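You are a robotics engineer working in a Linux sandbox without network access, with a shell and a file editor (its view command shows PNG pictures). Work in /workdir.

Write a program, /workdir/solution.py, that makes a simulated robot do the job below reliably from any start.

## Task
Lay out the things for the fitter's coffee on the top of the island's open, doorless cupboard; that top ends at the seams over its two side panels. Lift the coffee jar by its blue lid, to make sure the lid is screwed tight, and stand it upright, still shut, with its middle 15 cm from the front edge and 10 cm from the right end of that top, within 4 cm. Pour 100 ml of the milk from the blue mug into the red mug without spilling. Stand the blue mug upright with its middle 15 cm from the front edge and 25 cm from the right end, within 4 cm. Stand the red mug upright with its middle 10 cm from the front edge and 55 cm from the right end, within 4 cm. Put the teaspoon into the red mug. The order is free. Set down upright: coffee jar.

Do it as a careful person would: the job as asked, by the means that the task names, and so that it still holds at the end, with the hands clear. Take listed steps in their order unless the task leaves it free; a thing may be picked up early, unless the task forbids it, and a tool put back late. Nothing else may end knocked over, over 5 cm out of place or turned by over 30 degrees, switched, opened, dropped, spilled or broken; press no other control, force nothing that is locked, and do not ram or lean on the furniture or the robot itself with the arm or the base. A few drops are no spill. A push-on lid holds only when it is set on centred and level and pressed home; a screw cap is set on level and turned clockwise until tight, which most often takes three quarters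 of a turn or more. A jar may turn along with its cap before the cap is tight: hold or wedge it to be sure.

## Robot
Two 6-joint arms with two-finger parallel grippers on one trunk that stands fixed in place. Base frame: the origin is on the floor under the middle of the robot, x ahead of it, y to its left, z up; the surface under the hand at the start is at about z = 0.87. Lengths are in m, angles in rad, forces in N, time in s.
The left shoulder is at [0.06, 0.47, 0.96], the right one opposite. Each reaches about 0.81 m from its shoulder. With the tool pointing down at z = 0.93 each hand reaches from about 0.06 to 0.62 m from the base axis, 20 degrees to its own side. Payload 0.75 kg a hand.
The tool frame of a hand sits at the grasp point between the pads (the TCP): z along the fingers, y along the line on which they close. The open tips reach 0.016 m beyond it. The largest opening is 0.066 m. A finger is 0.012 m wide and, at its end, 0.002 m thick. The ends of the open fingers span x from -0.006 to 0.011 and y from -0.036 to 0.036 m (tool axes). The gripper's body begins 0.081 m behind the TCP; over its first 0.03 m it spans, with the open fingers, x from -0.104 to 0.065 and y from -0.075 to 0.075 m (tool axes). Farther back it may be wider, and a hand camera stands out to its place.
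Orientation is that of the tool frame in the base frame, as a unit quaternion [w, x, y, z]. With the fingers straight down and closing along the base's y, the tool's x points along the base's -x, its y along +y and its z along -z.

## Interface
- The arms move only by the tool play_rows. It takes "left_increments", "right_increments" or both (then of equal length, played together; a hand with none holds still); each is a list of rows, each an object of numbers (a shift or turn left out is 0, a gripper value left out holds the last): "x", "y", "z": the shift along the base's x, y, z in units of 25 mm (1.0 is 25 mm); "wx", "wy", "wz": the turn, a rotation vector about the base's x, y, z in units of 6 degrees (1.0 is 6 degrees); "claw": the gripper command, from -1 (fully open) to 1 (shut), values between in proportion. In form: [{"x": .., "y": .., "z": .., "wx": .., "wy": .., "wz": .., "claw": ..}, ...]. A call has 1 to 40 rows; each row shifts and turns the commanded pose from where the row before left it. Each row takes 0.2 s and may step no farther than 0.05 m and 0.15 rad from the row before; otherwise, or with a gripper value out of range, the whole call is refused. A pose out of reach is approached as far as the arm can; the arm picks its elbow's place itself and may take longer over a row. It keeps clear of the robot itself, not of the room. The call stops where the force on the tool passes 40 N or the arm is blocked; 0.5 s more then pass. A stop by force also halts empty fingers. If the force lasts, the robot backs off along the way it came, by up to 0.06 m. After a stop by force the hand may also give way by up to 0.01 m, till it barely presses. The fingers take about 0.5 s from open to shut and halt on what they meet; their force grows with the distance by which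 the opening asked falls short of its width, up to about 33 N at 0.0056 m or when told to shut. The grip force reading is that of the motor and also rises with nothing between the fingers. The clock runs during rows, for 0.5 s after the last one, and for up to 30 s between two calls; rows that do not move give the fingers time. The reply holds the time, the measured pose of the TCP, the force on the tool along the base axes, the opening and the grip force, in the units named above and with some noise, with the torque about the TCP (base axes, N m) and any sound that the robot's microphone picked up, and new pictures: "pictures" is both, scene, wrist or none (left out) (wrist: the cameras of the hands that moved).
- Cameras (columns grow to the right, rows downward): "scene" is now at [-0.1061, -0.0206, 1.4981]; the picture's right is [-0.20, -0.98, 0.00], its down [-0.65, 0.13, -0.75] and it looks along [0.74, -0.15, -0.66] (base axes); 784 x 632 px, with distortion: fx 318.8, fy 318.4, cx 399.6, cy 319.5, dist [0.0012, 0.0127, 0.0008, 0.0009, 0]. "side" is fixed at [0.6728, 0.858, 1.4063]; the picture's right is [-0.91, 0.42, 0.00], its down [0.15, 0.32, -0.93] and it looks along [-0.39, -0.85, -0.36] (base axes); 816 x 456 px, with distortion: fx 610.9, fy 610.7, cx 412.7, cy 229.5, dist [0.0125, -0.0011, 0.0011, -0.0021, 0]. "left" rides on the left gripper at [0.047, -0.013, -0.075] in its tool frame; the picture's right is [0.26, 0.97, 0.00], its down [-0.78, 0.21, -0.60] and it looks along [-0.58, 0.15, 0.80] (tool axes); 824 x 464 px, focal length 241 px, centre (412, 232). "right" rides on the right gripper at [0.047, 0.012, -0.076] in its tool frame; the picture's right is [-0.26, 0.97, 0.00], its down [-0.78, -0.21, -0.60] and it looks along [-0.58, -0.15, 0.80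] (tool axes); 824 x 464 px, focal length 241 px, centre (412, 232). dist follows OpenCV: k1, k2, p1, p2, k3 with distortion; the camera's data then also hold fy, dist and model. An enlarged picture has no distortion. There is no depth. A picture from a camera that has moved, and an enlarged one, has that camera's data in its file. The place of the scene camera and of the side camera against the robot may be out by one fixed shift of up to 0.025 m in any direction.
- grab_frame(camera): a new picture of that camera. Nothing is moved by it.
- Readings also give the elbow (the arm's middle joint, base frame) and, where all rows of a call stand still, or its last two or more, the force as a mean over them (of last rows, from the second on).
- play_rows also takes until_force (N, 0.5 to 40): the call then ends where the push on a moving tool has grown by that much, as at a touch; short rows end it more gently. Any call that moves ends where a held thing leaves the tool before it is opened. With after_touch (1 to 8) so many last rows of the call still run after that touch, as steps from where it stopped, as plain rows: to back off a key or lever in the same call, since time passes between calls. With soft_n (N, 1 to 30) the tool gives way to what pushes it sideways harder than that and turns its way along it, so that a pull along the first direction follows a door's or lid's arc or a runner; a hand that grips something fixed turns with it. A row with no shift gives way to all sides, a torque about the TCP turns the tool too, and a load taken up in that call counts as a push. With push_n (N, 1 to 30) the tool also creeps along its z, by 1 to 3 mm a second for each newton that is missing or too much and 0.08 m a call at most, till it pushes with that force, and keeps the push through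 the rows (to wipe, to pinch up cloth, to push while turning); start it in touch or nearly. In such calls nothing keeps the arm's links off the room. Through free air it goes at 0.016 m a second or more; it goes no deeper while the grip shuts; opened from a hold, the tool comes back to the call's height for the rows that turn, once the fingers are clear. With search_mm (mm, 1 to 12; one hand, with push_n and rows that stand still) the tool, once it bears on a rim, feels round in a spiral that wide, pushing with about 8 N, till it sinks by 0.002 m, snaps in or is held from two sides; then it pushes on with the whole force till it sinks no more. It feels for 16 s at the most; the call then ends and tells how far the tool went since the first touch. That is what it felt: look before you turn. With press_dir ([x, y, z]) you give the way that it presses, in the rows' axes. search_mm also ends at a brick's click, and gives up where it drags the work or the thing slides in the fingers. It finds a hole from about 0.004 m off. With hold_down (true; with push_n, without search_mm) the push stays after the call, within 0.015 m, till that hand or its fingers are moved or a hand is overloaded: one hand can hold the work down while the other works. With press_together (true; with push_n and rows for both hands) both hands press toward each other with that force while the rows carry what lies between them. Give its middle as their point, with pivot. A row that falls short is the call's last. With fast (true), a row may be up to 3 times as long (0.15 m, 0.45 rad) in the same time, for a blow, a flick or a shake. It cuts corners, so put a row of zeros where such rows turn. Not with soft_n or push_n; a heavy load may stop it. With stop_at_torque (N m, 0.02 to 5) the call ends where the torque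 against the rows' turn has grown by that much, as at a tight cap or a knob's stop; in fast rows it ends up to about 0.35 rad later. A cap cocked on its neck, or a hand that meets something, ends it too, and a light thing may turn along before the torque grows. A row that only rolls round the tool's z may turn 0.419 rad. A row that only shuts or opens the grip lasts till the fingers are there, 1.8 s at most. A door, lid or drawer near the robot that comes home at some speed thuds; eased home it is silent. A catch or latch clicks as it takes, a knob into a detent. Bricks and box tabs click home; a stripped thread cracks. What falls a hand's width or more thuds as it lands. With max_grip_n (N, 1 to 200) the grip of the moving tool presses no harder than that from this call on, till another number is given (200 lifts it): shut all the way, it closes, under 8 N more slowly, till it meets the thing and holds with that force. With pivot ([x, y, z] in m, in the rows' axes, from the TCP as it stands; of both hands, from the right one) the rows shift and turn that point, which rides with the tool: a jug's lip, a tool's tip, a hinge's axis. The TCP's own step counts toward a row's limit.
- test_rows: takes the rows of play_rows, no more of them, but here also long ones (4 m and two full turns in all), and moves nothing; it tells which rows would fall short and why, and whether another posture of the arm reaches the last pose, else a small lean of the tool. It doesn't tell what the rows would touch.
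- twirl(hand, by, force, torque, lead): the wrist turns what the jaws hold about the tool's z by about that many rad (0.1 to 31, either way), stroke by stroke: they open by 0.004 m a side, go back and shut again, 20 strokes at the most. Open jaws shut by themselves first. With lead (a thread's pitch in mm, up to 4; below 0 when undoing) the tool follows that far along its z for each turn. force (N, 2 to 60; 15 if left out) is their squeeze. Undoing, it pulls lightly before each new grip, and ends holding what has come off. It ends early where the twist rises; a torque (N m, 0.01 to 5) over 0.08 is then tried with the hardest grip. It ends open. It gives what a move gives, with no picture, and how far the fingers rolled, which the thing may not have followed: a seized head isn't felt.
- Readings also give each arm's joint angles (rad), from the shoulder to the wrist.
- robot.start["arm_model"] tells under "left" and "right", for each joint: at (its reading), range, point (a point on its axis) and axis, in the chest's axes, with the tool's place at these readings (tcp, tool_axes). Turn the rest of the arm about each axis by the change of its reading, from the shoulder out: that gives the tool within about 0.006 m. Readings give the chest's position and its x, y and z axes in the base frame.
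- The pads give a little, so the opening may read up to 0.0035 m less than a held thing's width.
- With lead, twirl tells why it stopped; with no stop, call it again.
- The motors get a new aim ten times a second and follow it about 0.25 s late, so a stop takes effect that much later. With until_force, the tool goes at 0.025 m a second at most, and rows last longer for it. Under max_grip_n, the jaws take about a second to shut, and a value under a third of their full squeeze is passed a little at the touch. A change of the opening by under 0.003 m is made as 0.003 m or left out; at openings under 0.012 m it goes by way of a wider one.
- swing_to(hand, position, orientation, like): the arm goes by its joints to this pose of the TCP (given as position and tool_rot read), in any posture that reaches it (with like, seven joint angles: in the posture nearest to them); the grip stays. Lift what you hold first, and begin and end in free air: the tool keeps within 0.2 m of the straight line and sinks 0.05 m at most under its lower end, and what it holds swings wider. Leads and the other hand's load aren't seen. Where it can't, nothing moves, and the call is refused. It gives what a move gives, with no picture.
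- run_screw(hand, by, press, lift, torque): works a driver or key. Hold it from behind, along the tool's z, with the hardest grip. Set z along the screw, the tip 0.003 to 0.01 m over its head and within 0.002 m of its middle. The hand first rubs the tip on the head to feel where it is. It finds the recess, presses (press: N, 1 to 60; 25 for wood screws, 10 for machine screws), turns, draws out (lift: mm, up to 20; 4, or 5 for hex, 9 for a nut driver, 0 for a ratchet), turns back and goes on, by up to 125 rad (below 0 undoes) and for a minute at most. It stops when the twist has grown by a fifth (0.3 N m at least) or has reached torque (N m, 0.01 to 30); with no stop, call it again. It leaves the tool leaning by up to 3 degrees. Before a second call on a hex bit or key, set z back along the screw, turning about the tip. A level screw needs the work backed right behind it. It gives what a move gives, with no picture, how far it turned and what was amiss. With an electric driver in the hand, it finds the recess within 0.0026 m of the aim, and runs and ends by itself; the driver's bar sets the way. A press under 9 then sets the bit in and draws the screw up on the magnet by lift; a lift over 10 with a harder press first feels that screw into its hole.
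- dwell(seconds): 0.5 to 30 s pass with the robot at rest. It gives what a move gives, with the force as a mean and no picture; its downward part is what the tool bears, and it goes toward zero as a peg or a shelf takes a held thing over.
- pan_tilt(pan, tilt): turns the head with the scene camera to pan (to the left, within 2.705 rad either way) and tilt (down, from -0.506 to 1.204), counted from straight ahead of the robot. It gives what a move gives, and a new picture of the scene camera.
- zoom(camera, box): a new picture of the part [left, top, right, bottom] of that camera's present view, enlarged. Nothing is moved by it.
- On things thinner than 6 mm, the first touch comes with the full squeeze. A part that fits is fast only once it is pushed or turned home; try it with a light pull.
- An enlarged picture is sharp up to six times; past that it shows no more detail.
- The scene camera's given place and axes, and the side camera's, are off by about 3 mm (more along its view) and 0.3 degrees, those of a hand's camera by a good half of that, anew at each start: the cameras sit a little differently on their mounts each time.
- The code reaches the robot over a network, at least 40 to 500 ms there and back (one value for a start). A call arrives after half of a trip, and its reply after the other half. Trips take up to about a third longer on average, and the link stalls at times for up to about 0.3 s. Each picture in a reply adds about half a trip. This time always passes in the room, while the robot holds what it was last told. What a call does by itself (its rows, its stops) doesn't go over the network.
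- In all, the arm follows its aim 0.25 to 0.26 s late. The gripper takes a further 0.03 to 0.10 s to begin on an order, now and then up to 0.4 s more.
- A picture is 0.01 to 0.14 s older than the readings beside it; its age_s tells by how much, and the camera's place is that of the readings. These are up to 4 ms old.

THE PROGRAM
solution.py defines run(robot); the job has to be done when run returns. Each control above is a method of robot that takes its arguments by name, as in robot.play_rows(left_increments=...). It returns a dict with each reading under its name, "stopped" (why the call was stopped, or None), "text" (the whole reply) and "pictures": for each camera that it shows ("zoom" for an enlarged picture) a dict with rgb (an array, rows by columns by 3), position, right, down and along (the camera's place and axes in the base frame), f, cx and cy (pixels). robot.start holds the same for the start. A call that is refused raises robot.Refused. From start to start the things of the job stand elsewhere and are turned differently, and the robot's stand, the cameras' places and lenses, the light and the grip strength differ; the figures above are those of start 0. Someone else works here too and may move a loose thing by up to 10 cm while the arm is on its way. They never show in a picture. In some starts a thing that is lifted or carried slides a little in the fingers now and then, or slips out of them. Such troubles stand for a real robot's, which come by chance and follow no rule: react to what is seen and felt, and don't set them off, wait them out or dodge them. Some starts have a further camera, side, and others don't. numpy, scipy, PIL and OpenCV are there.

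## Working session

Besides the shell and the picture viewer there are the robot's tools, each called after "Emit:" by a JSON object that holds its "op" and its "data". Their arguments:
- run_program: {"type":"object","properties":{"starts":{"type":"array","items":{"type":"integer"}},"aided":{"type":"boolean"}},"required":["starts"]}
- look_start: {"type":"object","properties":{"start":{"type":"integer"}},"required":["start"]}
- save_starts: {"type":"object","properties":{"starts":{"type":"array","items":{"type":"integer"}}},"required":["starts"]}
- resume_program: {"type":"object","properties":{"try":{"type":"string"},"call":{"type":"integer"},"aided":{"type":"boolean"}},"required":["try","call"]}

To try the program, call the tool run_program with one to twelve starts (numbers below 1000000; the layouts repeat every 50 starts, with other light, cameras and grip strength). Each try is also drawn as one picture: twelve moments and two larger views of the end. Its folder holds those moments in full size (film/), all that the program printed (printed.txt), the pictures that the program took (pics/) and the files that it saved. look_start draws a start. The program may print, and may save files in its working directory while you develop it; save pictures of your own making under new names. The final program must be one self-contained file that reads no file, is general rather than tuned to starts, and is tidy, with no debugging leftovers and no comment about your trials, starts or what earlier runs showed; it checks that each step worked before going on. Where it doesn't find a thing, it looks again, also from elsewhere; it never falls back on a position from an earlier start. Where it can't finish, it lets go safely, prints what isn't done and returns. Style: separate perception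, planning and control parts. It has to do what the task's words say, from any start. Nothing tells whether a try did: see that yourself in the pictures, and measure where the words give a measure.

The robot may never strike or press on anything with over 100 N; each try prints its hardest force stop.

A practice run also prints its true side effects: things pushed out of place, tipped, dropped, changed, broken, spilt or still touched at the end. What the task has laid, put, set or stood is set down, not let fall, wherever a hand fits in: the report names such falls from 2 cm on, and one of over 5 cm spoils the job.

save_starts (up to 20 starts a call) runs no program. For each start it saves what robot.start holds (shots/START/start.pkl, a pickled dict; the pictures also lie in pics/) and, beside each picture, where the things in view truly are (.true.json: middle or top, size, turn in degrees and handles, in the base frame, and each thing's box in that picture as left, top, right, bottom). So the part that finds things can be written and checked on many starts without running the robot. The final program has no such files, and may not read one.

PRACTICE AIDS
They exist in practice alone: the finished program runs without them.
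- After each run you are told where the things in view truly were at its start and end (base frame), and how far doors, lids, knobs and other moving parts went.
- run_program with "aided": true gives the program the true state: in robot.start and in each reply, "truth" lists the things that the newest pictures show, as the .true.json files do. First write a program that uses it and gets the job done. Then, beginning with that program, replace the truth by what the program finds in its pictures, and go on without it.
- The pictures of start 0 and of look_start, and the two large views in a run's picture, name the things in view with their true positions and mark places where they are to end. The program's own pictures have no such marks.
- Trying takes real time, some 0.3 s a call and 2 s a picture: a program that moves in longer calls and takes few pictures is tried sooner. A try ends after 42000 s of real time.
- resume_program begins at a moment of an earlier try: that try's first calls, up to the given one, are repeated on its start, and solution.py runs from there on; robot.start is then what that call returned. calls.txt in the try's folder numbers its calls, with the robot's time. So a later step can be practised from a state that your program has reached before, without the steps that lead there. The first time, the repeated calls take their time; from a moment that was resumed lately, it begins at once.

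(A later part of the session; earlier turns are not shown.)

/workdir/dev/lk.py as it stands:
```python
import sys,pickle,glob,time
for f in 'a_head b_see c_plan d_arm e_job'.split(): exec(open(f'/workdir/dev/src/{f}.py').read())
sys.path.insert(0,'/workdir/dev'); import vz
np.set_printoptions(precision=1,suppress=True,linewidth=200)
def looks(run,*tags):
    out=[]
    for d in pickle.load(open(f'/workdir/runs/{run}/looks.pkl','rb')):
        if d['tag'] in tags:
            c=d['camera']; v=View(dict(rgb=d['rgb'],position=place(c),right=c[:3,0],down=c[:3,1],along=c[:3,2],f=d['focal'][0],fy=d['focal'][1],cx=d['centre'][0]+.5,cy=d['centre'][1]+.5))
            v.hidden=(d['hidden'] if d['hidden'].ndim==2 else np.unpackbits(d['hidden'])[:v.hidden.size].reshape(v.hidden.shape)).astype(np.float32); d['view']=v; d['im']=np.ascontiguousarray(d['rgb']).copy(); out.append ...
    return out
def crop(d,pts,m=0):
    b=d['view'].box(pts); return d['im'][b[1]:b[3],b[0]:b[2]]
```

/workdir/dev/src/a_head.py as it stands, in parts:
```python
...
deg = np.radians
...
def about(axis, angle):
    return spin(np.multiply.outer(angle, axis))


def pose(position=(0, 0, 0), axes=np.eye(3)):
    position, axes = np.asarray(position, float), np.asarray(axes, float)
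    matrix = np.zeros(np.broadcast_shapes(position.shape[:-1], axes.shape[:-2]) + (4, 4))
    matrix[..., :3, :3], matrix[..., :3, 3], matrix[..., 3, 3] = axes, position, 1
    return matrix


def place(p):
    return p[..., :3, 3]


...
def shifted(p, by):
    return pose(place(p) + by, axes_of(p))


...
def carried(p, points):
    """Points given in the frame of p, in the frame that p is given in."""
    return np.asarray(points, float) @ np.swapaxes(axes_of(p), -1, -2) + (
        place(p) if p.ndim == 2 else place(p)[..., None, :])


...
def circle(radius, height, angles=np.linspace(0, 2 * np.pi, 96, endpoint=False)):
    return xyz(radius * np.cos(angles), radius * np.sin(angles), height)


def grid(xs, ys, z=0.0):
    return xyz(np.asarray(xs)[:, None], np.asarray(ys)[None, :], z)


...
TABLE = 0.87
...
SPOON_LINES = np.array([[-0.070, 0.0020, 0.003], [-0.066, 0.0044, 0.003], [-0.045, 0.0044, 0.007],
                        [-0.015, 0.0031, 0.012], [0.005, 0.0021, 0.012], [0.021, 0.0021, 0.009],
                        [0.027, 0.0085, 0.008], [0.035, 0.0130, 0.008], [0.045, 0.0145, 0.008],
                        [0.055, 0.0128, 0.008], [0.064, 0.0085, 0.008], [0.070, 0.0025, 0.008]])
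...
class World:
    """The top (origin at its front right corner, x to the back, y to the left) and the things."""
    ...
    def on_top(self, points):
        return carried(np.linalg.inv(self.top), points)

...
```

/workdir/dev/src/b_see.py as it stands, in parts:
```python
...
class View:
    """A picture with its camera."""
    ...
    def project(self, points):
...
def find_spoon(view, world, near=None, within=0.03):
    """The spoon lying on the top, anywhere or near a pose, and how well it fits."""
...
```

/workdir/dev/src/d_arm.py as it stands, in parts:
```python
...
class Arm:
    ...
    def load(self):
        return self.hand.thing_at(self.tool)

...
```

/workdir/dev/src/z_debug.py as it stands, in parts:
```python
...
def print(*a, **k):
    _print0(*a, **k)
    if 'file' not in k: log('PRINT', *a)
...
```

```bash
cd /workdir; awk '/PLAN.*teaspoon/{p=1} p' runs/027_start5/log.txt | grep -v "level\|sight blue\|sight coffee" | cut -c1-190 | awk 'NR<12 || /Dip/ {q=1} NR>=12 && NR<14 {q=0} /Dip/{q=1} q' | head -90
```

```text
[91 t131] PLAN right teaspoon Put lean 0 az 180 end [ 58. 250.]
[94 t139]  sight teaspoon 0.78 off [ -0.8 -15.    1.3] slant [ 1.2 -0.2 -0. ] head -50
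[98 t145]   move right [-1.9 -1.8 -3.7] [ 1.   1.1 -1.6] [ 0.6 -0.6 -2.9] [-0.3  0.1 -0.5]
[99 t145]  sight teaspoon 0.70 off [ -0.5 -14.8   1.3] slant [ 1.2 -0.2 -0. ] head -50
[106 t153]  touch exp 14.0 went 15.3 calls 4
[111 t157]   move right [ 0.   0.5 -2.1] [-0.5 -2.3  0.2] [ 0.1 -0.2  1.5] [1.  1.  0.2] [0.6 1.2 0.2]
[112 t158]  shut w 6.0 shift [-0.5  0.   0. ]
[113 t160]  hold 0.70 w 6.0 moved [0. 0. 0.] [0. 0. 0.]
[114 t162]  hold 0.70 w 6.0 moved [0. 0. 0.] [0. 0. 0.]
[115 t162]  locate False 0.63 off [ -0.5 -14.8   1.3] slant [ 1.2 -0.2 -0. ] tilt 0.1
[120 t168]  touch exp 7.7 went 7.9 calls 4
[195 t309] PLAN left teaspoon Dip lean 30 az 180 end [330.  74.]
[198 t317]  sight teaspoon 0.66 off [-2.2 -7.8  0.4] slant [ 2. -0. -0.] head -82
[200 t321]  sight teaspoon 0.67 off [-3.7  1.8  0.4] slant [ 2. -0. -0.] head -81
[206 t328]  touch exp 8.6 went 9.8 calls 4
[207 t329]  shut w 8.3 shift [ 0.6  0.2 -0.4]
[208 t331]  hold 0.67 w 8.3 moved [0. 0. 0.] [0. 0. 0.]
[208 t331]   path z [ 37  98 132 149 161 171 178 185 191 198] tilt [ 0  1  9 21 32 43 53 62 68 73]
[209 t337]  hold 0.67 w 8.3 moved [0. 0. 0.] [0. 0. 0.]
[211 t337] PRINT While putting the spoon into the red mug: the red mug is not where it was seen.
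[211 t337] RECOVER [('teaspoon', True, 0.0083), (None, False, 0.066)] fit 0.14
[212 t337]   path z [215 260 227 200 178 158 139 119  60] tilt [73 73 65 55 43 30 15  0  0]
[213 t344]  locate False 0.76 off [-3.7  1.8  0.4] slant [ 2. -0. -0.] tilt 0.7
[224 t355]  touch exp 0.0 went 18.1 calls 10
[229 t364] survey coffee[150  97]0 red[104 545]110 blue[148 255]-60 teaspoon[212 535]-73
[232 t370] PRINT While putting the spoon into the red mug: the red mug may have been moved.
[232 t370] RECOVER [(None, False, 0.066), (None, False, 0.066)] fit 0.86
[234 t375] survey coffee[150  97]-0 red[104 545]110 blue[148 255]-60 teaspoon[212 535]-73
[237 t381]  sight red 0.87 off [ -1.7 -18.5   0.7] slant [ 1.7  0.  -0. ] head 110
[238 t386]  standing 210 0.27
[238 t386]  standing 335 0.26
[238 t386] PLAN left teaspoon Dip lean 30 az 180 end [330.  74.]
[241 t391]  sight teaspoon 0.62 off [ -3.6 -14.4   0.7] slant [ 1.7  0.  -0. ] head -79
[243 t394]  sight teaspoon 0.66 off [-6.2 -0.8  0.7] slant [ 1.7  0.  -0. ] head -80
[249 t401]  touch exp 11.3 went 11.6 calls 4
[250 t402]  shut w 8.3 shift [ 1.5  1.  -0.1]
[251 t404]  hold 0.66 w 8.5 moved [0. 0. 0.] [0. 0. 0.]
[251 t404]   path z [ 37  89 124 159 195 237 284 267 217] tilt [ 0  5 22 37 51 62 71 74 74]
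[252 t412]  hold 0.66 w 8.0 moved [0. 0. 0.] [0. 0. 0.]
[254 t412]  sight red 0.34 off [  3.  -14.8  -1.3] slant [ 1.8  0.1 -0. ] head 110
[258 t416]   move left [-2.6 -0.8  0.7] [-0.4 -2.4  0.1] [-0.1 -0.  -3.1] [ 0.5 -0.7  1.6]
[259 t416]  sight red 0.41 off [  3.7 -14.2  -2.5] slant [ 1.8  0.1 -0. ] head 110
[263 t418]  HELD fit 0.15 swing [-0.2 12.   2. ] tilt 86 true 115
[263 t418] PRINT While putting the spoon into the red mug: the spoon's bowl can't be seen under the fingers.
[263 t418] RECOVER [('teaspoon', True, 0.008), (None, False, 0.066)] fit 0.41
[264 t418]   path z [216 261 225 195 172 151 132 100  40] tilt [73 73 65 54 41 26 10  0  0]
[265 t427] STOPPED stopped in row 35 (left hand): the held thing left the tool; the commanded pose  [[0.466, 0.185, 0.927], [0.268, -0.51, 1.164]]
[265 t427] PRINT While freeing the left arm: the teaspoon slipped out of the fingers.
[279 t458] survey coffee[150  97]-0 red[104 545]110 blue[148 255]-60 teaspoon[222 491]-88
[282 t463]  sight red 0.85 off [ -1.6 -18.8   0.7] slant [ 1.9  0.  -0. ] head 110
[283 t468]  standing 195 0.33
[283 t468]  standing 310 0.27
[283 t468] PLAN left teaspoon Dip lean 30 az 180 end [345.  74.]
[286 t473] PRINT While putting the spoon into the red mug: the teaspoon may have been moved.
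[286 t473] RECOVER [(None, False, 0.066), (None, False, 0.066)] fit 0.67
[297 t508] survey coffee[150  97]-0 red[104 545]110 blue[148 255]-60 teaspoon[219 508]-88
[300 t513]  sight red 0.84 off [ -1.4 -18.4   0.6] slant [ 1.8 -0.  -0. ] head 110
[301 t518]  standing 195 0.38
[301 t518]  standing 315 0.33
[301 t518] PLAN left teaspoon Dip lean 15 az 180 end [ 0. 74.]
[304 t523]  sight teaspoon 0.74 off [ -7.2 -15.4   0.6] slant [ 1.8 -0.  -0. ] head -89
[308 t528]  sight teaspoon 0.69 off [-6.8 -8.7  0.6] slant [ 1.8 -0.  -0. ] head -89
[315 t536]  touch exp 11.3 went 10.9 calls 4
[316 t538]  shut w 4.0 shift [ 0.  -0.4  1.5]
[316 t538] PRINT While putting the spoon into the red mug: the fingers missed the teaspoon or have it askew.
[316 t538] RECOVER [('teaspoon', False, 0.004), (None, False, 0.066)] fit 0.69
[321 t548] survey coffee[150  97]0 red[104 545]110 blue[148 255]-60 teaspoon[208 505]-82
[324 t554]  sight red 0.86 off [ -1.7 -19.2   0.3] slant [ 1.8  0.  -0. ] head 110
[325 t559]  standing 190 0.30
[325 t559]  standing 325 0.35
[325 t559] PRINT While putting the spoon into the red mug: no way was found to handle the teaspoon.
[325 t559] RECOVER [(None, False, 0.0658), (None, False, 0.066)] fit 0.86
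[326 t559] survey coffee[150  97]0 red[104 545]110 blue[148 255]-60 teaspoon[205 503]-77
[329 t566]  sight red 0.84 off [ -1.4 -19.3   0.5] slant [ 1.9  0.1 -0. ] head 110
[330 t571]  standing 220 0.29
[330 t571]  standing 325 0.39
[330 t571] PRINT While putting the spoon into the red mug: no way was found to handle the teaspoon.
[330 t571] RECOVER [(None, False, 0.0658), (None, False, 0.066)] fit 0.84
[331 t571] survey coffee[150  97]0 red[104 545]110 blue[148 255]-60 teaspoon[200 500]-70
[334 t578]  sight red 0.83 off [ -1.1 -18.9   0.6] slant [ 1.8  0.1 -0. ] head 110
[335 t583]  standing 195 0.38
[335 t583]  standing 330 0.36
[335 t583] PRINT While putting the spoon into the red mug: no way was found to handle the teaspoon.
[335 t583] RECOVER [(None, False, 0.0658), (None, False, 0.066)] fit 0.83
[336 t583] survey coffee[150  97]-0 red[104 545]110 blue[148 255]-60 teaspoon[200 500]-71
[339 t590]  sight red 0.82 off [ -1.3 -19.1   0.3] slant [ 1.9  0.1 -0. ] head 110
[340 t595]  standing 195 0.34
[340 t595]  standing 330 0.34
[340 t595] PRINT While putting the spoon into the red mug: no way was found to handle the teaspoon.
[340 t595] RECOVER [(None, False, 0.0658), (None, False, 0.066)] fit 0.82
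```

```bash
cd /workdir; ls runs/027_start5/pics | grep -v json | tr '\n' ' ' | cut -c1-1500; sed -n '195,212p' runs/027_start5/calls.txt | cut -c1-150; cat dev/vz.py
```

```text
000_left.png 000_right.png 000_scene.png 000_side.png 004_scene.png 005_zoom.png 006_zoom.png 009_zoom.png 010_zoom.png 013_zoom.png 019_zoom.png 021_zoom.png 024_zoom.png 027_zoom.png 031_zoom.png 033_zoom.png 034_zoom.png 037_zoom.png 039_zoom.png 050_zoom.png 053_zoom.png 054_zoom.png 058_zoom.png 064_zoom.png 067_zoom.png 068_zoom.png 069_zoom.png 082_zoom.png 085_zoom.png 086_zoom.png 088_zoom.png 094_zoom.png 097_zoom.png 098_zoom.png 099_zoom.png 110_zoom.png 113_zoom.png 114_zoom.png 119_zoom.png 137_zoom.png 149_zoom.png 150_zoom.png 153_zoom.png 155_zoom.png 158_zoom.png 159_zoom.png 162_zoom.png 167_zoom.png 170_zoom.png 171_zoom.png 172_zoom.png 174_zoom.png 176_zoom.png 180_zoom.png 181_zoom.png 182_zoom.png 191_zoom.png 192_zoom.png 195_zoom.png 197_zoom.png 199_zoom.png 202_zoom.png 204_zoom.png 205_zoom.png 209_zoom.png 214_zoom.png 216_zoom.png 217_zoom.png 218_zoom.png 228_zoom.png 231_zoom.png 232_zoom.png 234_zoom.png 245_zoom.png 246_zoom.png 247_zoom.png 265_zoom.png 266_zoom.png 268_zoom.png 271_zoom.png 272_zoom.png 274_zoom.png 277_zoom.png 278_zoom.png 280_zoom.png 291_zoom.png 292_zoom.png 297_zoom.png 298_zoom.png 302_zoom.png 303_zoom.png 309_zoom.png 310_scene.png 311_zoom.png 312_scene.png 313_zoom.png 314_scene.png 315_zoom.png 317_zoom.png 319_zoom.png 321_zoom.png 325_zoom.png 326_zoom.png 328_zoom.png 329_scene.png 330_zoom.png 331_scene.png 332_zoom.png 333_scene.png 334_zoom.png 336_zoom.png 338_zoom.png 340_zoom.png 344_zoom.png 345_zoom.
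195 308.8 s zoom
196 317.3 s play_rows
197 317.4 s zoom
198 318.8 s zoom
199 320.6 s play_rows
200 320.8 s zoom
201 322.1 s play_rows
202 323.3 s play_rows
203 324.7 s play_rows
204 325.7 s play_rows
205 326.7 s play_rows
206 327.5 s play_rows
207 329.0 s play_rows
208 330.6 s play_rows
209 337.2 s play_rows
210 337.3 s zoom
211 337.7 s zoom
212 338.1 s zoom
import cv2, numpy as np, json, pickle
def load(path):
    c=json.load(open(path+'.json')); c={k:(np.array(v) if isinstance(v,list) else v) for k,v in c.items()}
    c['rgb']=cv2.imread(path+'.png')[:,:,::-1].copy(); return c
def proj(c,P):
    d=np.atleast_2d(P)-c['position']; z=d@c['along']; x=d@c['right']/z; y=d@c['down']/z
    if 'dist' in c:
        k1,k2,p1,p2,k3=c['dist']; r=x*x+y*y; g=1+k1*r+k2*r*r+k3*r**3
        x,y=x*g+2*p1*x*y+p2*(r+2*x*x),y*g+p1*(r+2*y*y)+2*p2*x*y
    return np.c_[c['f']*x+c['cx'],c.get('fy',c['f'])*y+c['cy']]
def circ(c,r,z,n=90):
    a=np.linspace(0,2*np.pi,n); return np.c_[c[0]+r*np.cos(a),c[1]+r*np.sin(a),np.full(n,z)]
def draw(im,uv,col=(0,255,0),s=1):
    cv2.polylines(im,[np.round(((uv+0.5)*s-0.5)*16).astype(np.int32)],False,col,1,cv2.LINE_AA,4)
def axis(t):
    y=np.radians(t['yaw']); return np.array(t['centre'][:2])-0.019*np.array([np.cos(y),np.sin(y)])
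def grid(ims,n,path,h=None):
    if h: ims=[cv2.resize(i,None,fx=h/i.shape[0],fy=h/i.shape[0],interpolation=cv2.INTER_AREA) for i in ims]
    H=max(i.shape[0] for i in ims); W=max(i.shape[1] for i in ims)
    ims=[cv2.copyMakeBorder(i,0,H-i.shape[0],0,W-i.shape[1],0) for i in ims]
    while len(ims)%n: ims.append(ims[0]*0)
    cv2.imwrite(path,np.vstack([np.hstack(ims[i:i+n]) for i in range(0,len(ims),n)])[:,:,::-1])
def plot(series,W=600,H=170,title=''):
    im=np.full((H,W,3),255,np.uint8); xs=np.concatenate([np.asarray(s[0],float) for s in series]); ys=np.concatenate([np.asarray(s[1],float) for s in series])
    x0,x1,y0,y1=xs.min(),xs.max()+1e-9,np.nanmin(ys),np.nanmax(ys)+1e-9
    f=lambda x,y:np.c_[40+(np.asarray(x)-x0)/(x1-x0)*(W-50),H-15-(np.asarray(y)-y0)/(y1-y0)*(H-25)]
    def ticks(a,b,n):
        s=10**np.floor(np.log10((b-a)/n)); s*=[k for k in(1,2,5,10) if (b-a)/(s*k)<=n][0]; return np.arange(np.ceil(a/s)*s,b,s)
    for y in ticks(y0,y1,7):
        v=int(f([x0],[y])[0,1]); cv2.line(im,(40,v),(W,v),(220,220,220)); cv2.putText(im,f'{y:.4g}',(0,v+4),0,0.35,(0,0,0))
    for x in ticks(x0,x1,12):
        v=int(f([x],[y0])[0,0]); cv2.line(im,(v,0),(v,H-15),(230,230,230)); cv2.putText(im,f'{x:.4g}',(v-8,H-3),0,0.35,(0,0,0))
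    for s,c in zip(series,[(0,0,255),(255,0,0),(0,150,0),(200,0,200),(0,170,200),(0,0,0)]*5):
        uv=f(s[0],s[1]); uv=uv[np.isfinite(uv).all(1)]
        if len(s)<3: draw(im,uv,c)
        if len(uv)<200 or len(s)>2:
            for u in uv: cv2.circle(im,tuple(u.astype(int)),2,c,-1)
    cv2.putText(im,title,(45,12),0,0.4,(0,0,0)); return im
```

```bash
cd /workdir; cat > /tmp/t.py <<'EOF'
exec(open('/workdir/dev/lk.py').read())
ims=[]
top=pose((0.2585,-0.401,TABLE))
for n in (202,204,245,246,247,209):
    try: c=vz.load(f'runs/027_start5/pics/{n:03d}_zoom')
    except Exception as e: print(n,e); continue
    print(n,c['position'],c['along'],c['f'],c['cx'],c['cy'],c['rgb'].shape)
    ims.append(c['rgb'])
vz.grid(ims,2,'/tmp/a.png',h=400)
EOF
python3 /tmp/t.py
```

```text
202 [-0.1 -0.   1.5] [ 0.6 -0.1 -0.8] 637.6 388.4 331.1 (636, 784, 3)
204 [-0.1 -0.   1.5] [ 0.6 -0.1 -0.8] 637.6 388.4 331.1 (636, 784, 3)
245 [-0.1 -0.   1.5] [ 0.6 -0.1 -0.8] 637.6 388.4 331.1 (636, 784, 3)
246 [0.4 0.2 1.2] [ 0.  -0.2 -1. ] 627.4 468.0 119.9 (464, 824, 3)
247 [-0.1 -0.   1.5] [ 0.6 -0.1 -0.8] 637.6 388.4 331.1 (636, 784, 3)
209 [ 0.3 -0.1  1.1] [-0.5  0.4 -0.8] 397.4 635.7 383.1 (464, 824, 3)
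```

View /tmp/a.png

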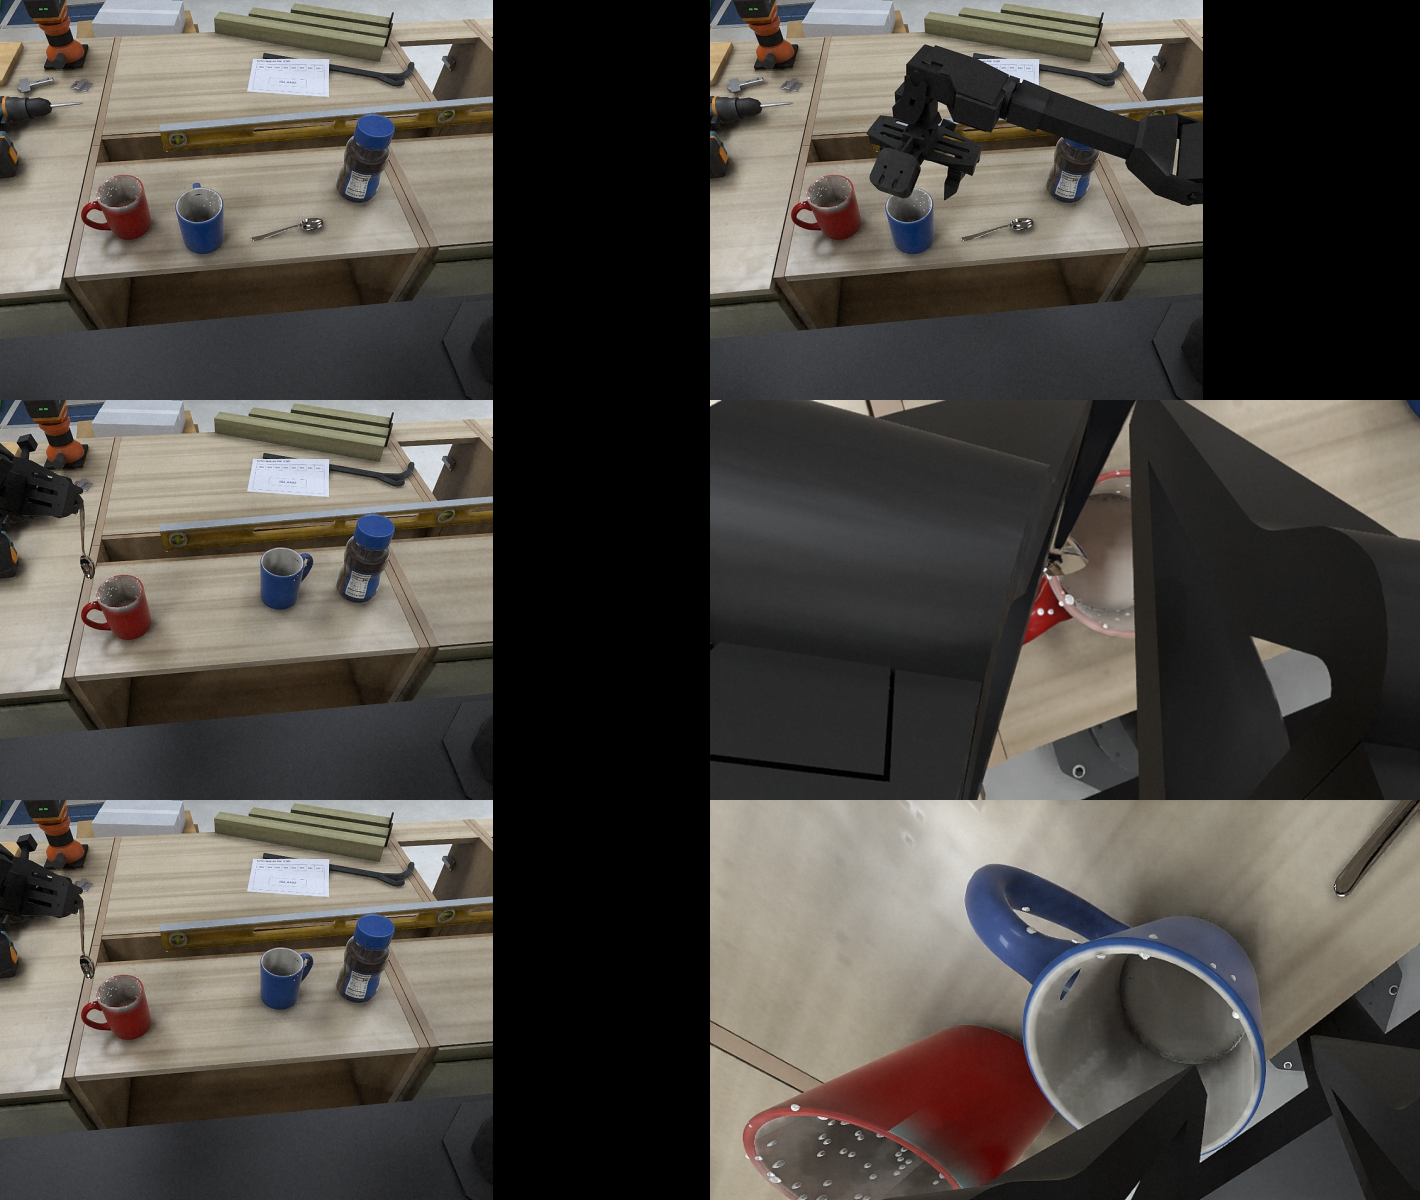

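```bash
cd /workdir; cat > /tmp/t.py <<'EOF'
exec(open('/workdir/dev/lk.py').read())
ims=[]
top=pose((0.2585,-0.401,TABLE))
for n in (232,234,278,280):
    c=vz.load(f'runs/027_start5/pics/{n:03d}_zoom'); v=View(c); w=World(top)
    guess=top@pose((0.058,0.25,0) if n<250 else (0.212,0.535,0),about(Z,deg(-80)))
    v.camera=shifted(v.camera,-np.array([-0.002,-0.018,0.0005]))
    p,fit=find_spoon(v,w,guess,0.035); print(n,np.round(c['position'],3).tolist(),np.round(c['along'],2).tolist(),fit,w.on_top(place(p))*1e3)
    im=c['rgb'].copy()
    for x,half,h in SPOON_LINES:
        for s in(-1,1): cv2.circle(im,tuple(int(a) for a in v.project(carried(p,np.array([x,s*half,h])))),3,(0,255,0),-1)
    ims.append(im)
vz.grid(ims,2,'/tmp/a.png')
EOF
python3 /tmp/t.py; grep survey runs/027_start5/log.txt | sed -n 4,9p
```

```text
232 [0.269, 0.014, 1.007] [0.32, -0.84, -0.44] 0.6988359114451552 [ 58.2 283.1   0. ]
234 [0.282, 0.001, 0.966] [0.27, -0.86, -0.43] 0.5873273470873414 [ 57.1 290.8   0. ]
278 [0.408, 0.295, 1.007] [0.4, -0.8, -0.44] 0.6363927368023305 [211.1 559.1   0. ]
280 [0.43, 0.278, 0.966] [0.31, -0.84, -0.43] 0.58106599795108 [211.9 560.6   0. ]
[91 t131] survey teaspoon[ 42 230]-49 coffee[150  97]-0 blue[211 593]125 red[105 545]110
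[125 t180] survey coffee[150  97]-0 blue[211 593]125 red[105 545]110 teaspoon[ 57 251]-79
[130 t190] survey coffee[150  97]-0 blue[210 593]125 red[105 545]110 teaspoon[ 57 250]-79
[162 t247] survey coffee[150  97]0 red[104 545]110 teaspoon[ 57 251]-79 blue[ 60 409]5
[171 t270] survey coffee[150  97]0 red[104 545]110 teaspoon[ 57 251]-79 blue[ 60 409]5
[195 t309] survey coffee[150  97]-0 red[104 545]110 teaspoon[ 58 249]-79 blue[148 255]-60
```

View /tmp/a.png

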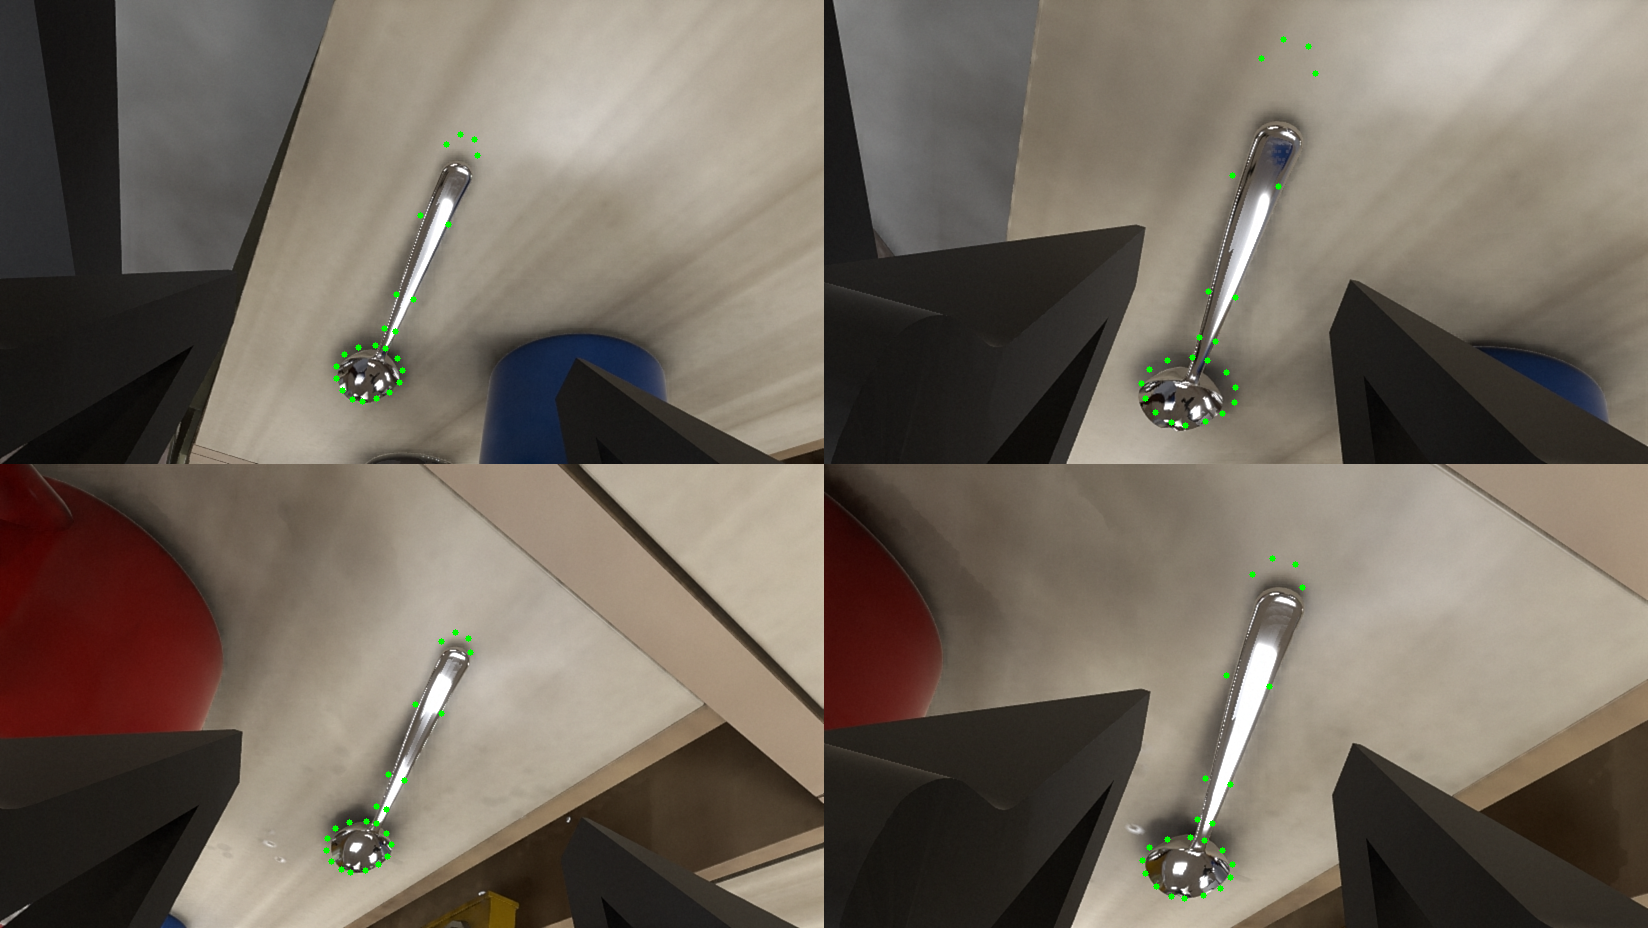

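```bash
cd /workdir && ls && wc -l dev/src/* && cat dev/src/a_head.py
```

```text
__pycache__
dev
log.txt
m0.png
m1.png
mk.sh
pics
runs
shots
solution.py
start0
tab.py
v.png
v2.png
   231 dev/src/a_head.py
   522 dev/src/b_see.py
   628 dev/src/c_plan.py
   167 dev/src/d_arm.py
   547 dev/src/e_job.py
   118 dev/src/z_debug.py
     1 dev/src/z_rec.py
    10 dev/src/z_spill.py
    18 dev/src/z_spill2.py
  2242 total
"""Lay out the fitter's coffee: jar, two mugs, 100 ml of milk and a teaspoon.

The program looks at the top, plans the next open step, carries it out and looks again,
until a last look shows everything in its place.

Lengths are in m, angles in rad, volumes in ml. A pose is a 4 x 4 matrix in the base frame.
A thing's pose has its origin in the middle of its foot, z up its axis and x toward a mug's
handle or the spoon's bowl.
"""
import functools
import itertools
from dataclasses import dataclass, field, replace

import cv2
import numpy as np
from scipy import ndimage, optimize, spatial
from scipy.spatial.transform import Rotation

# ======================================================================================
# Geometry
# ======================================================================================

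X, Y, Z = np.eye(3)
deg = np.radians


def unit(v):
    v = np.asarray(v, float)
    return v / np.linalg.norm(v, axis=-1, keepdims=True)


def norm(v):
    return np.linalg.norm(v, axis=-1)


def wrap(angle):
    return (angle + np.pi) % (2 * np.pi) - np.pi


def xyz(x, y, z):
    return np.stack(np.broadcast_arrays(x, y, z), -1).astype(float)


def spin(vector):
    """Rotation matrices of rotation vectors."""
    vector = np.asarray(vector, float)
    return Rotation.from_rotvec(vector.reshape(-1, 3)).as_matrix().reshape(vector.shape + (3,))


def about(axis, angle):
    return spin(np.multiply.outer(angle, axis))


def pose(position=(0, 0, 0), axes=np.eye(3)):
    position, axes = np.asarray(position, float), np.asarray(axes, float)
    matrix = np.zeros(np.broadcast_shapes(position.shape[:-1], axes.shape[:-2]) + (4, 4))
    matrix[..., :3, :3], matrix[..., :3, 3], matrix[..., 3, 3] = axes, position, 1
    return matrix


def place(p):
    return p[..., :3, 3]


def axes_of(p):
    return p[..., :3, :3]


def heading(p):
    return np.arctan2(p[..., 1, 0], p[..., 0, 0])


def tilt_of(p):
    return np.arccos(np.clip(p[..., 2, 2], -1, 1))


def shifted(p, by):
    return pose(place(p) + by, axes_of(p))


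def turned(p, rotation, centre):
    return pose(centre + (rotation @ (place(p) - centre)[..., None])[..., 0], rotation @ axes_of(p))


def carried(p, points):
    """Points given in the frame of p, in the frame that p is given in."""
    return np.asarray(points, float) @ np.swapaxes(axes_of(p), -1, -2) + (
        place(p) if p.ndim == 2 else place(p)[..., None, :])


def turn_between(a, b):
    return Rotation.from_matrix(axes_of(b) @ np.swapaxes(axes_of(a), -1, -2)).as_rotvec()


def swing(a, b):
    """The shortest rotation that takes direction a to direction b."""
    normal = np.cross(a, b)
    return spin(normal / (norm(normal) + 1e-12) * np.arctan2(norm(normal), np.dot(a, b)))


def line(a, b, step=0.02, turn=0.1):
    """Evenly spaced poses from a (left out) to b."""
    shift, rotation = place(b) - place(a), turn_between(a, b)
    count = max(1, int(np.ceil(max(norm(shift) / step, norm(rotation) / turn))))
    share = np.arange(1, count + 1)[:, None] / count
    return pose(place(a) + share * shift, spin(share * rotation) @ axes_of(a))


def circle(radius, height, angles=np.linspace(0, 2 * np.pi, 96, endpoint=False)):
    return xyz(radius * np.cos(angles), radius * np.sin(angles), height)


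def grid(xs, ys, z=0.0):
    return xyz(np.asarray(xs)[:, None], np.asarray(ys)[None, :], z)


# ======================================================================================
# The job and its things
# ======================================================================================

TABLE = 0.87
TOP_DEPTH, TOP_WIDTH, PANEL = 0.28, 0.65, 0.018
JAR, BLUE, RED, SPOON = "coffee jar", "blue mug", "red mug", "teaspoon"
STANDING = "teaspoon in the red mug"  # its pose is that of the mug, with x toward the spoon's handle
MUGS = (BLUE, RED)
GOALS = {JAR: (0.15, 0.10), BLUE: (0.15, 0.25), RED: (0.10, 0.55)}  # from front edge, right end
MILK = 100.0

MUG_HEIGHT, MUG_RADIUS, MUG_WALL = 0.0955, 0.0398, 0.0038
MUG_FLOOR = 0.006
LID_FOOT, LID_TOP = 0.140, 0.166
HANDLE = np.array([[0.048, 0, 0.078], [0.057, 0, 0.078], [0.066, 0, 0.071], [0.071, 0, 0.058],
                   [0.067, 0, 0.043], [0.058, 0, 0.033], [0.048, 0, 0.028]])
# Along the spoon: distance from its middle, half width, height.
SPOON_LINES = np.array([[-0.070, 0.0020, 0.003], [-0.066, 0.0044, 0.003], [-0.045, 0.0044, 0.007],
                        [-0.015, 0.0031, 0.012], [0.005, 0.0021, 0.012], [0.021, 0.0021, 0.009],
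                        [0.027, 0.0085, 0.008], [0.035, 0.0130, 0.008], [0.045, 0.0145, 0.008],
                        [0.055, 0.0128, 0.008], [0.064, 0.0085, 0.008], [0.070, 0.0025, 0.008]])
SPOON_PINCH = np.array([-0.047, 0, 0.0065])  # where the fingers take it for the mug
SPOON_ARCH = np.array([-0.02, 0, 0.011])     # and where to move it


def rounded(radius, height, size, start, end):
    return [(radius + size * np.cos(a), height + size * np.sin(a))
            for a in deg(np.linspace(start, end, 4))]


@dataclass(frozen=True)
class Kind:
    """What is known of a thing before it is seen."""
    mass: float
    posts: list             # upright cylinders that contain it: x, radius, height
    colour: str = None      # of the round part by which it is found
    profile: list = None    # of that part: radius, height
    lip: tuple = None       # the ring where the colour ends at a mug's mouth


MUG_PROFILE = (rounded(0.0326, 0.0052, 0.0052, -90, 0)
               + rounded(MUG_RADIUS - 0.002, MUG_HEIGHT - 0.002, 0.002, 0, 90))
MUG_POSTS = [(0, 0.040, MUG_HEIGHT), (0.048, 0.012, 0.086), (0.066, 0.012, 0.084)]
KINDS = {
    JAR: Kind(0.45, [(0, 0.040, 0.135), (0, 0.033, LID_TOP)], "blue",
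              [(0.0327, LID_FOOT)] + rounded(0.0297, LID_TOP - 0.0024, 0.0024, 0, 90)),
    BLUE: Kind(0.42, MUG_POSTS, "blue", MUG_PROFILE, (0.0382, 0.0951)),
    RED: Kind(0.32, MUG_POSTS, "red", MUG_PROFILE, (0.0362, 0.0945)),
    SPOON: Kind(0.03, [(x, 0.007, 0.012) for x in (-0.063, -0.042, -0.021, 0, 0.02)]
                + [(0.037, 0.015, 0.012), (0.055, 0.015, 0.012)]),
    STANDING: Kind(0.03, [(0.032, 0.015, 0.125), (0.048, 0.015, 0.138)]),
}


def middle_of(name):
    """A thing's middle in its own frame; a mug's is drawn a little toward its handle."""
    return 0.0095 * X * (name in MUGS)


def bore(height):
    """A mug's inner radius at that height."""
    return MUG_RADIUS - MUG_WALL - 0.021 * (MUG_HEIGHT - height)


def mug_holds(level, tilt=0.0):
    """The milk in a tilted mug whose surface meets the low side of the wall at that height."""
    heights = np.linspace(MUG_FLOOR, level, 200)
    radius = bore(heights)
    dry = np.clip((bore(level) - (level - heights) / max(np.tan(tilt), 1e-6)) / radius, -1, 1)
    areas = radius ** 2 * (np.arccos(dry) - dry * np.sqrt(1 - dry ** 2))
    return 1e6 * areas.mean() * max(level - MUG_FLOOR, 0)


def brim_tilt(volume):
    """The tilt at which that much milk just reaches the lip."""
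    tilts = deg(np.arange(90, 0, -1.0))
    return np.interp(volume, [mug_holds(MUG_HEIGHT, t) for t in tilts], tilts)


@dataclass
class World:
    """The top (origin at its front right corner, x to the back, y to the left) and the things."""
    top: np.ndarray
    things: dict = field(default_factory=dict)

    def goal(self, name):
        return carried(self.top, GOALS[name] + (0,))

    def miss(self, name):
        return norm((carried(self.things[name], middle_of(name)) - self.goal(name))[:2])

    def on_top(self, points):
        return carried(np.linalg.inv(self.top), points)

    def without(self, *names):
        names += (STANDING,) * (RED in names)
        return World(self.top, {n: p for n, p in self.things.items() if n not in names})

    def after(self, name, p):
        return World(self.top, {**self.without(name).things, name: p})


class Trouble(Exception):
    """A step did not work out; it may be tried again after a new look."""


class Slip(Trouble):
    """The held thing slid in the fingers or out of them."""


class Halt(Trouble):
    """The robot ended a move early."""
```

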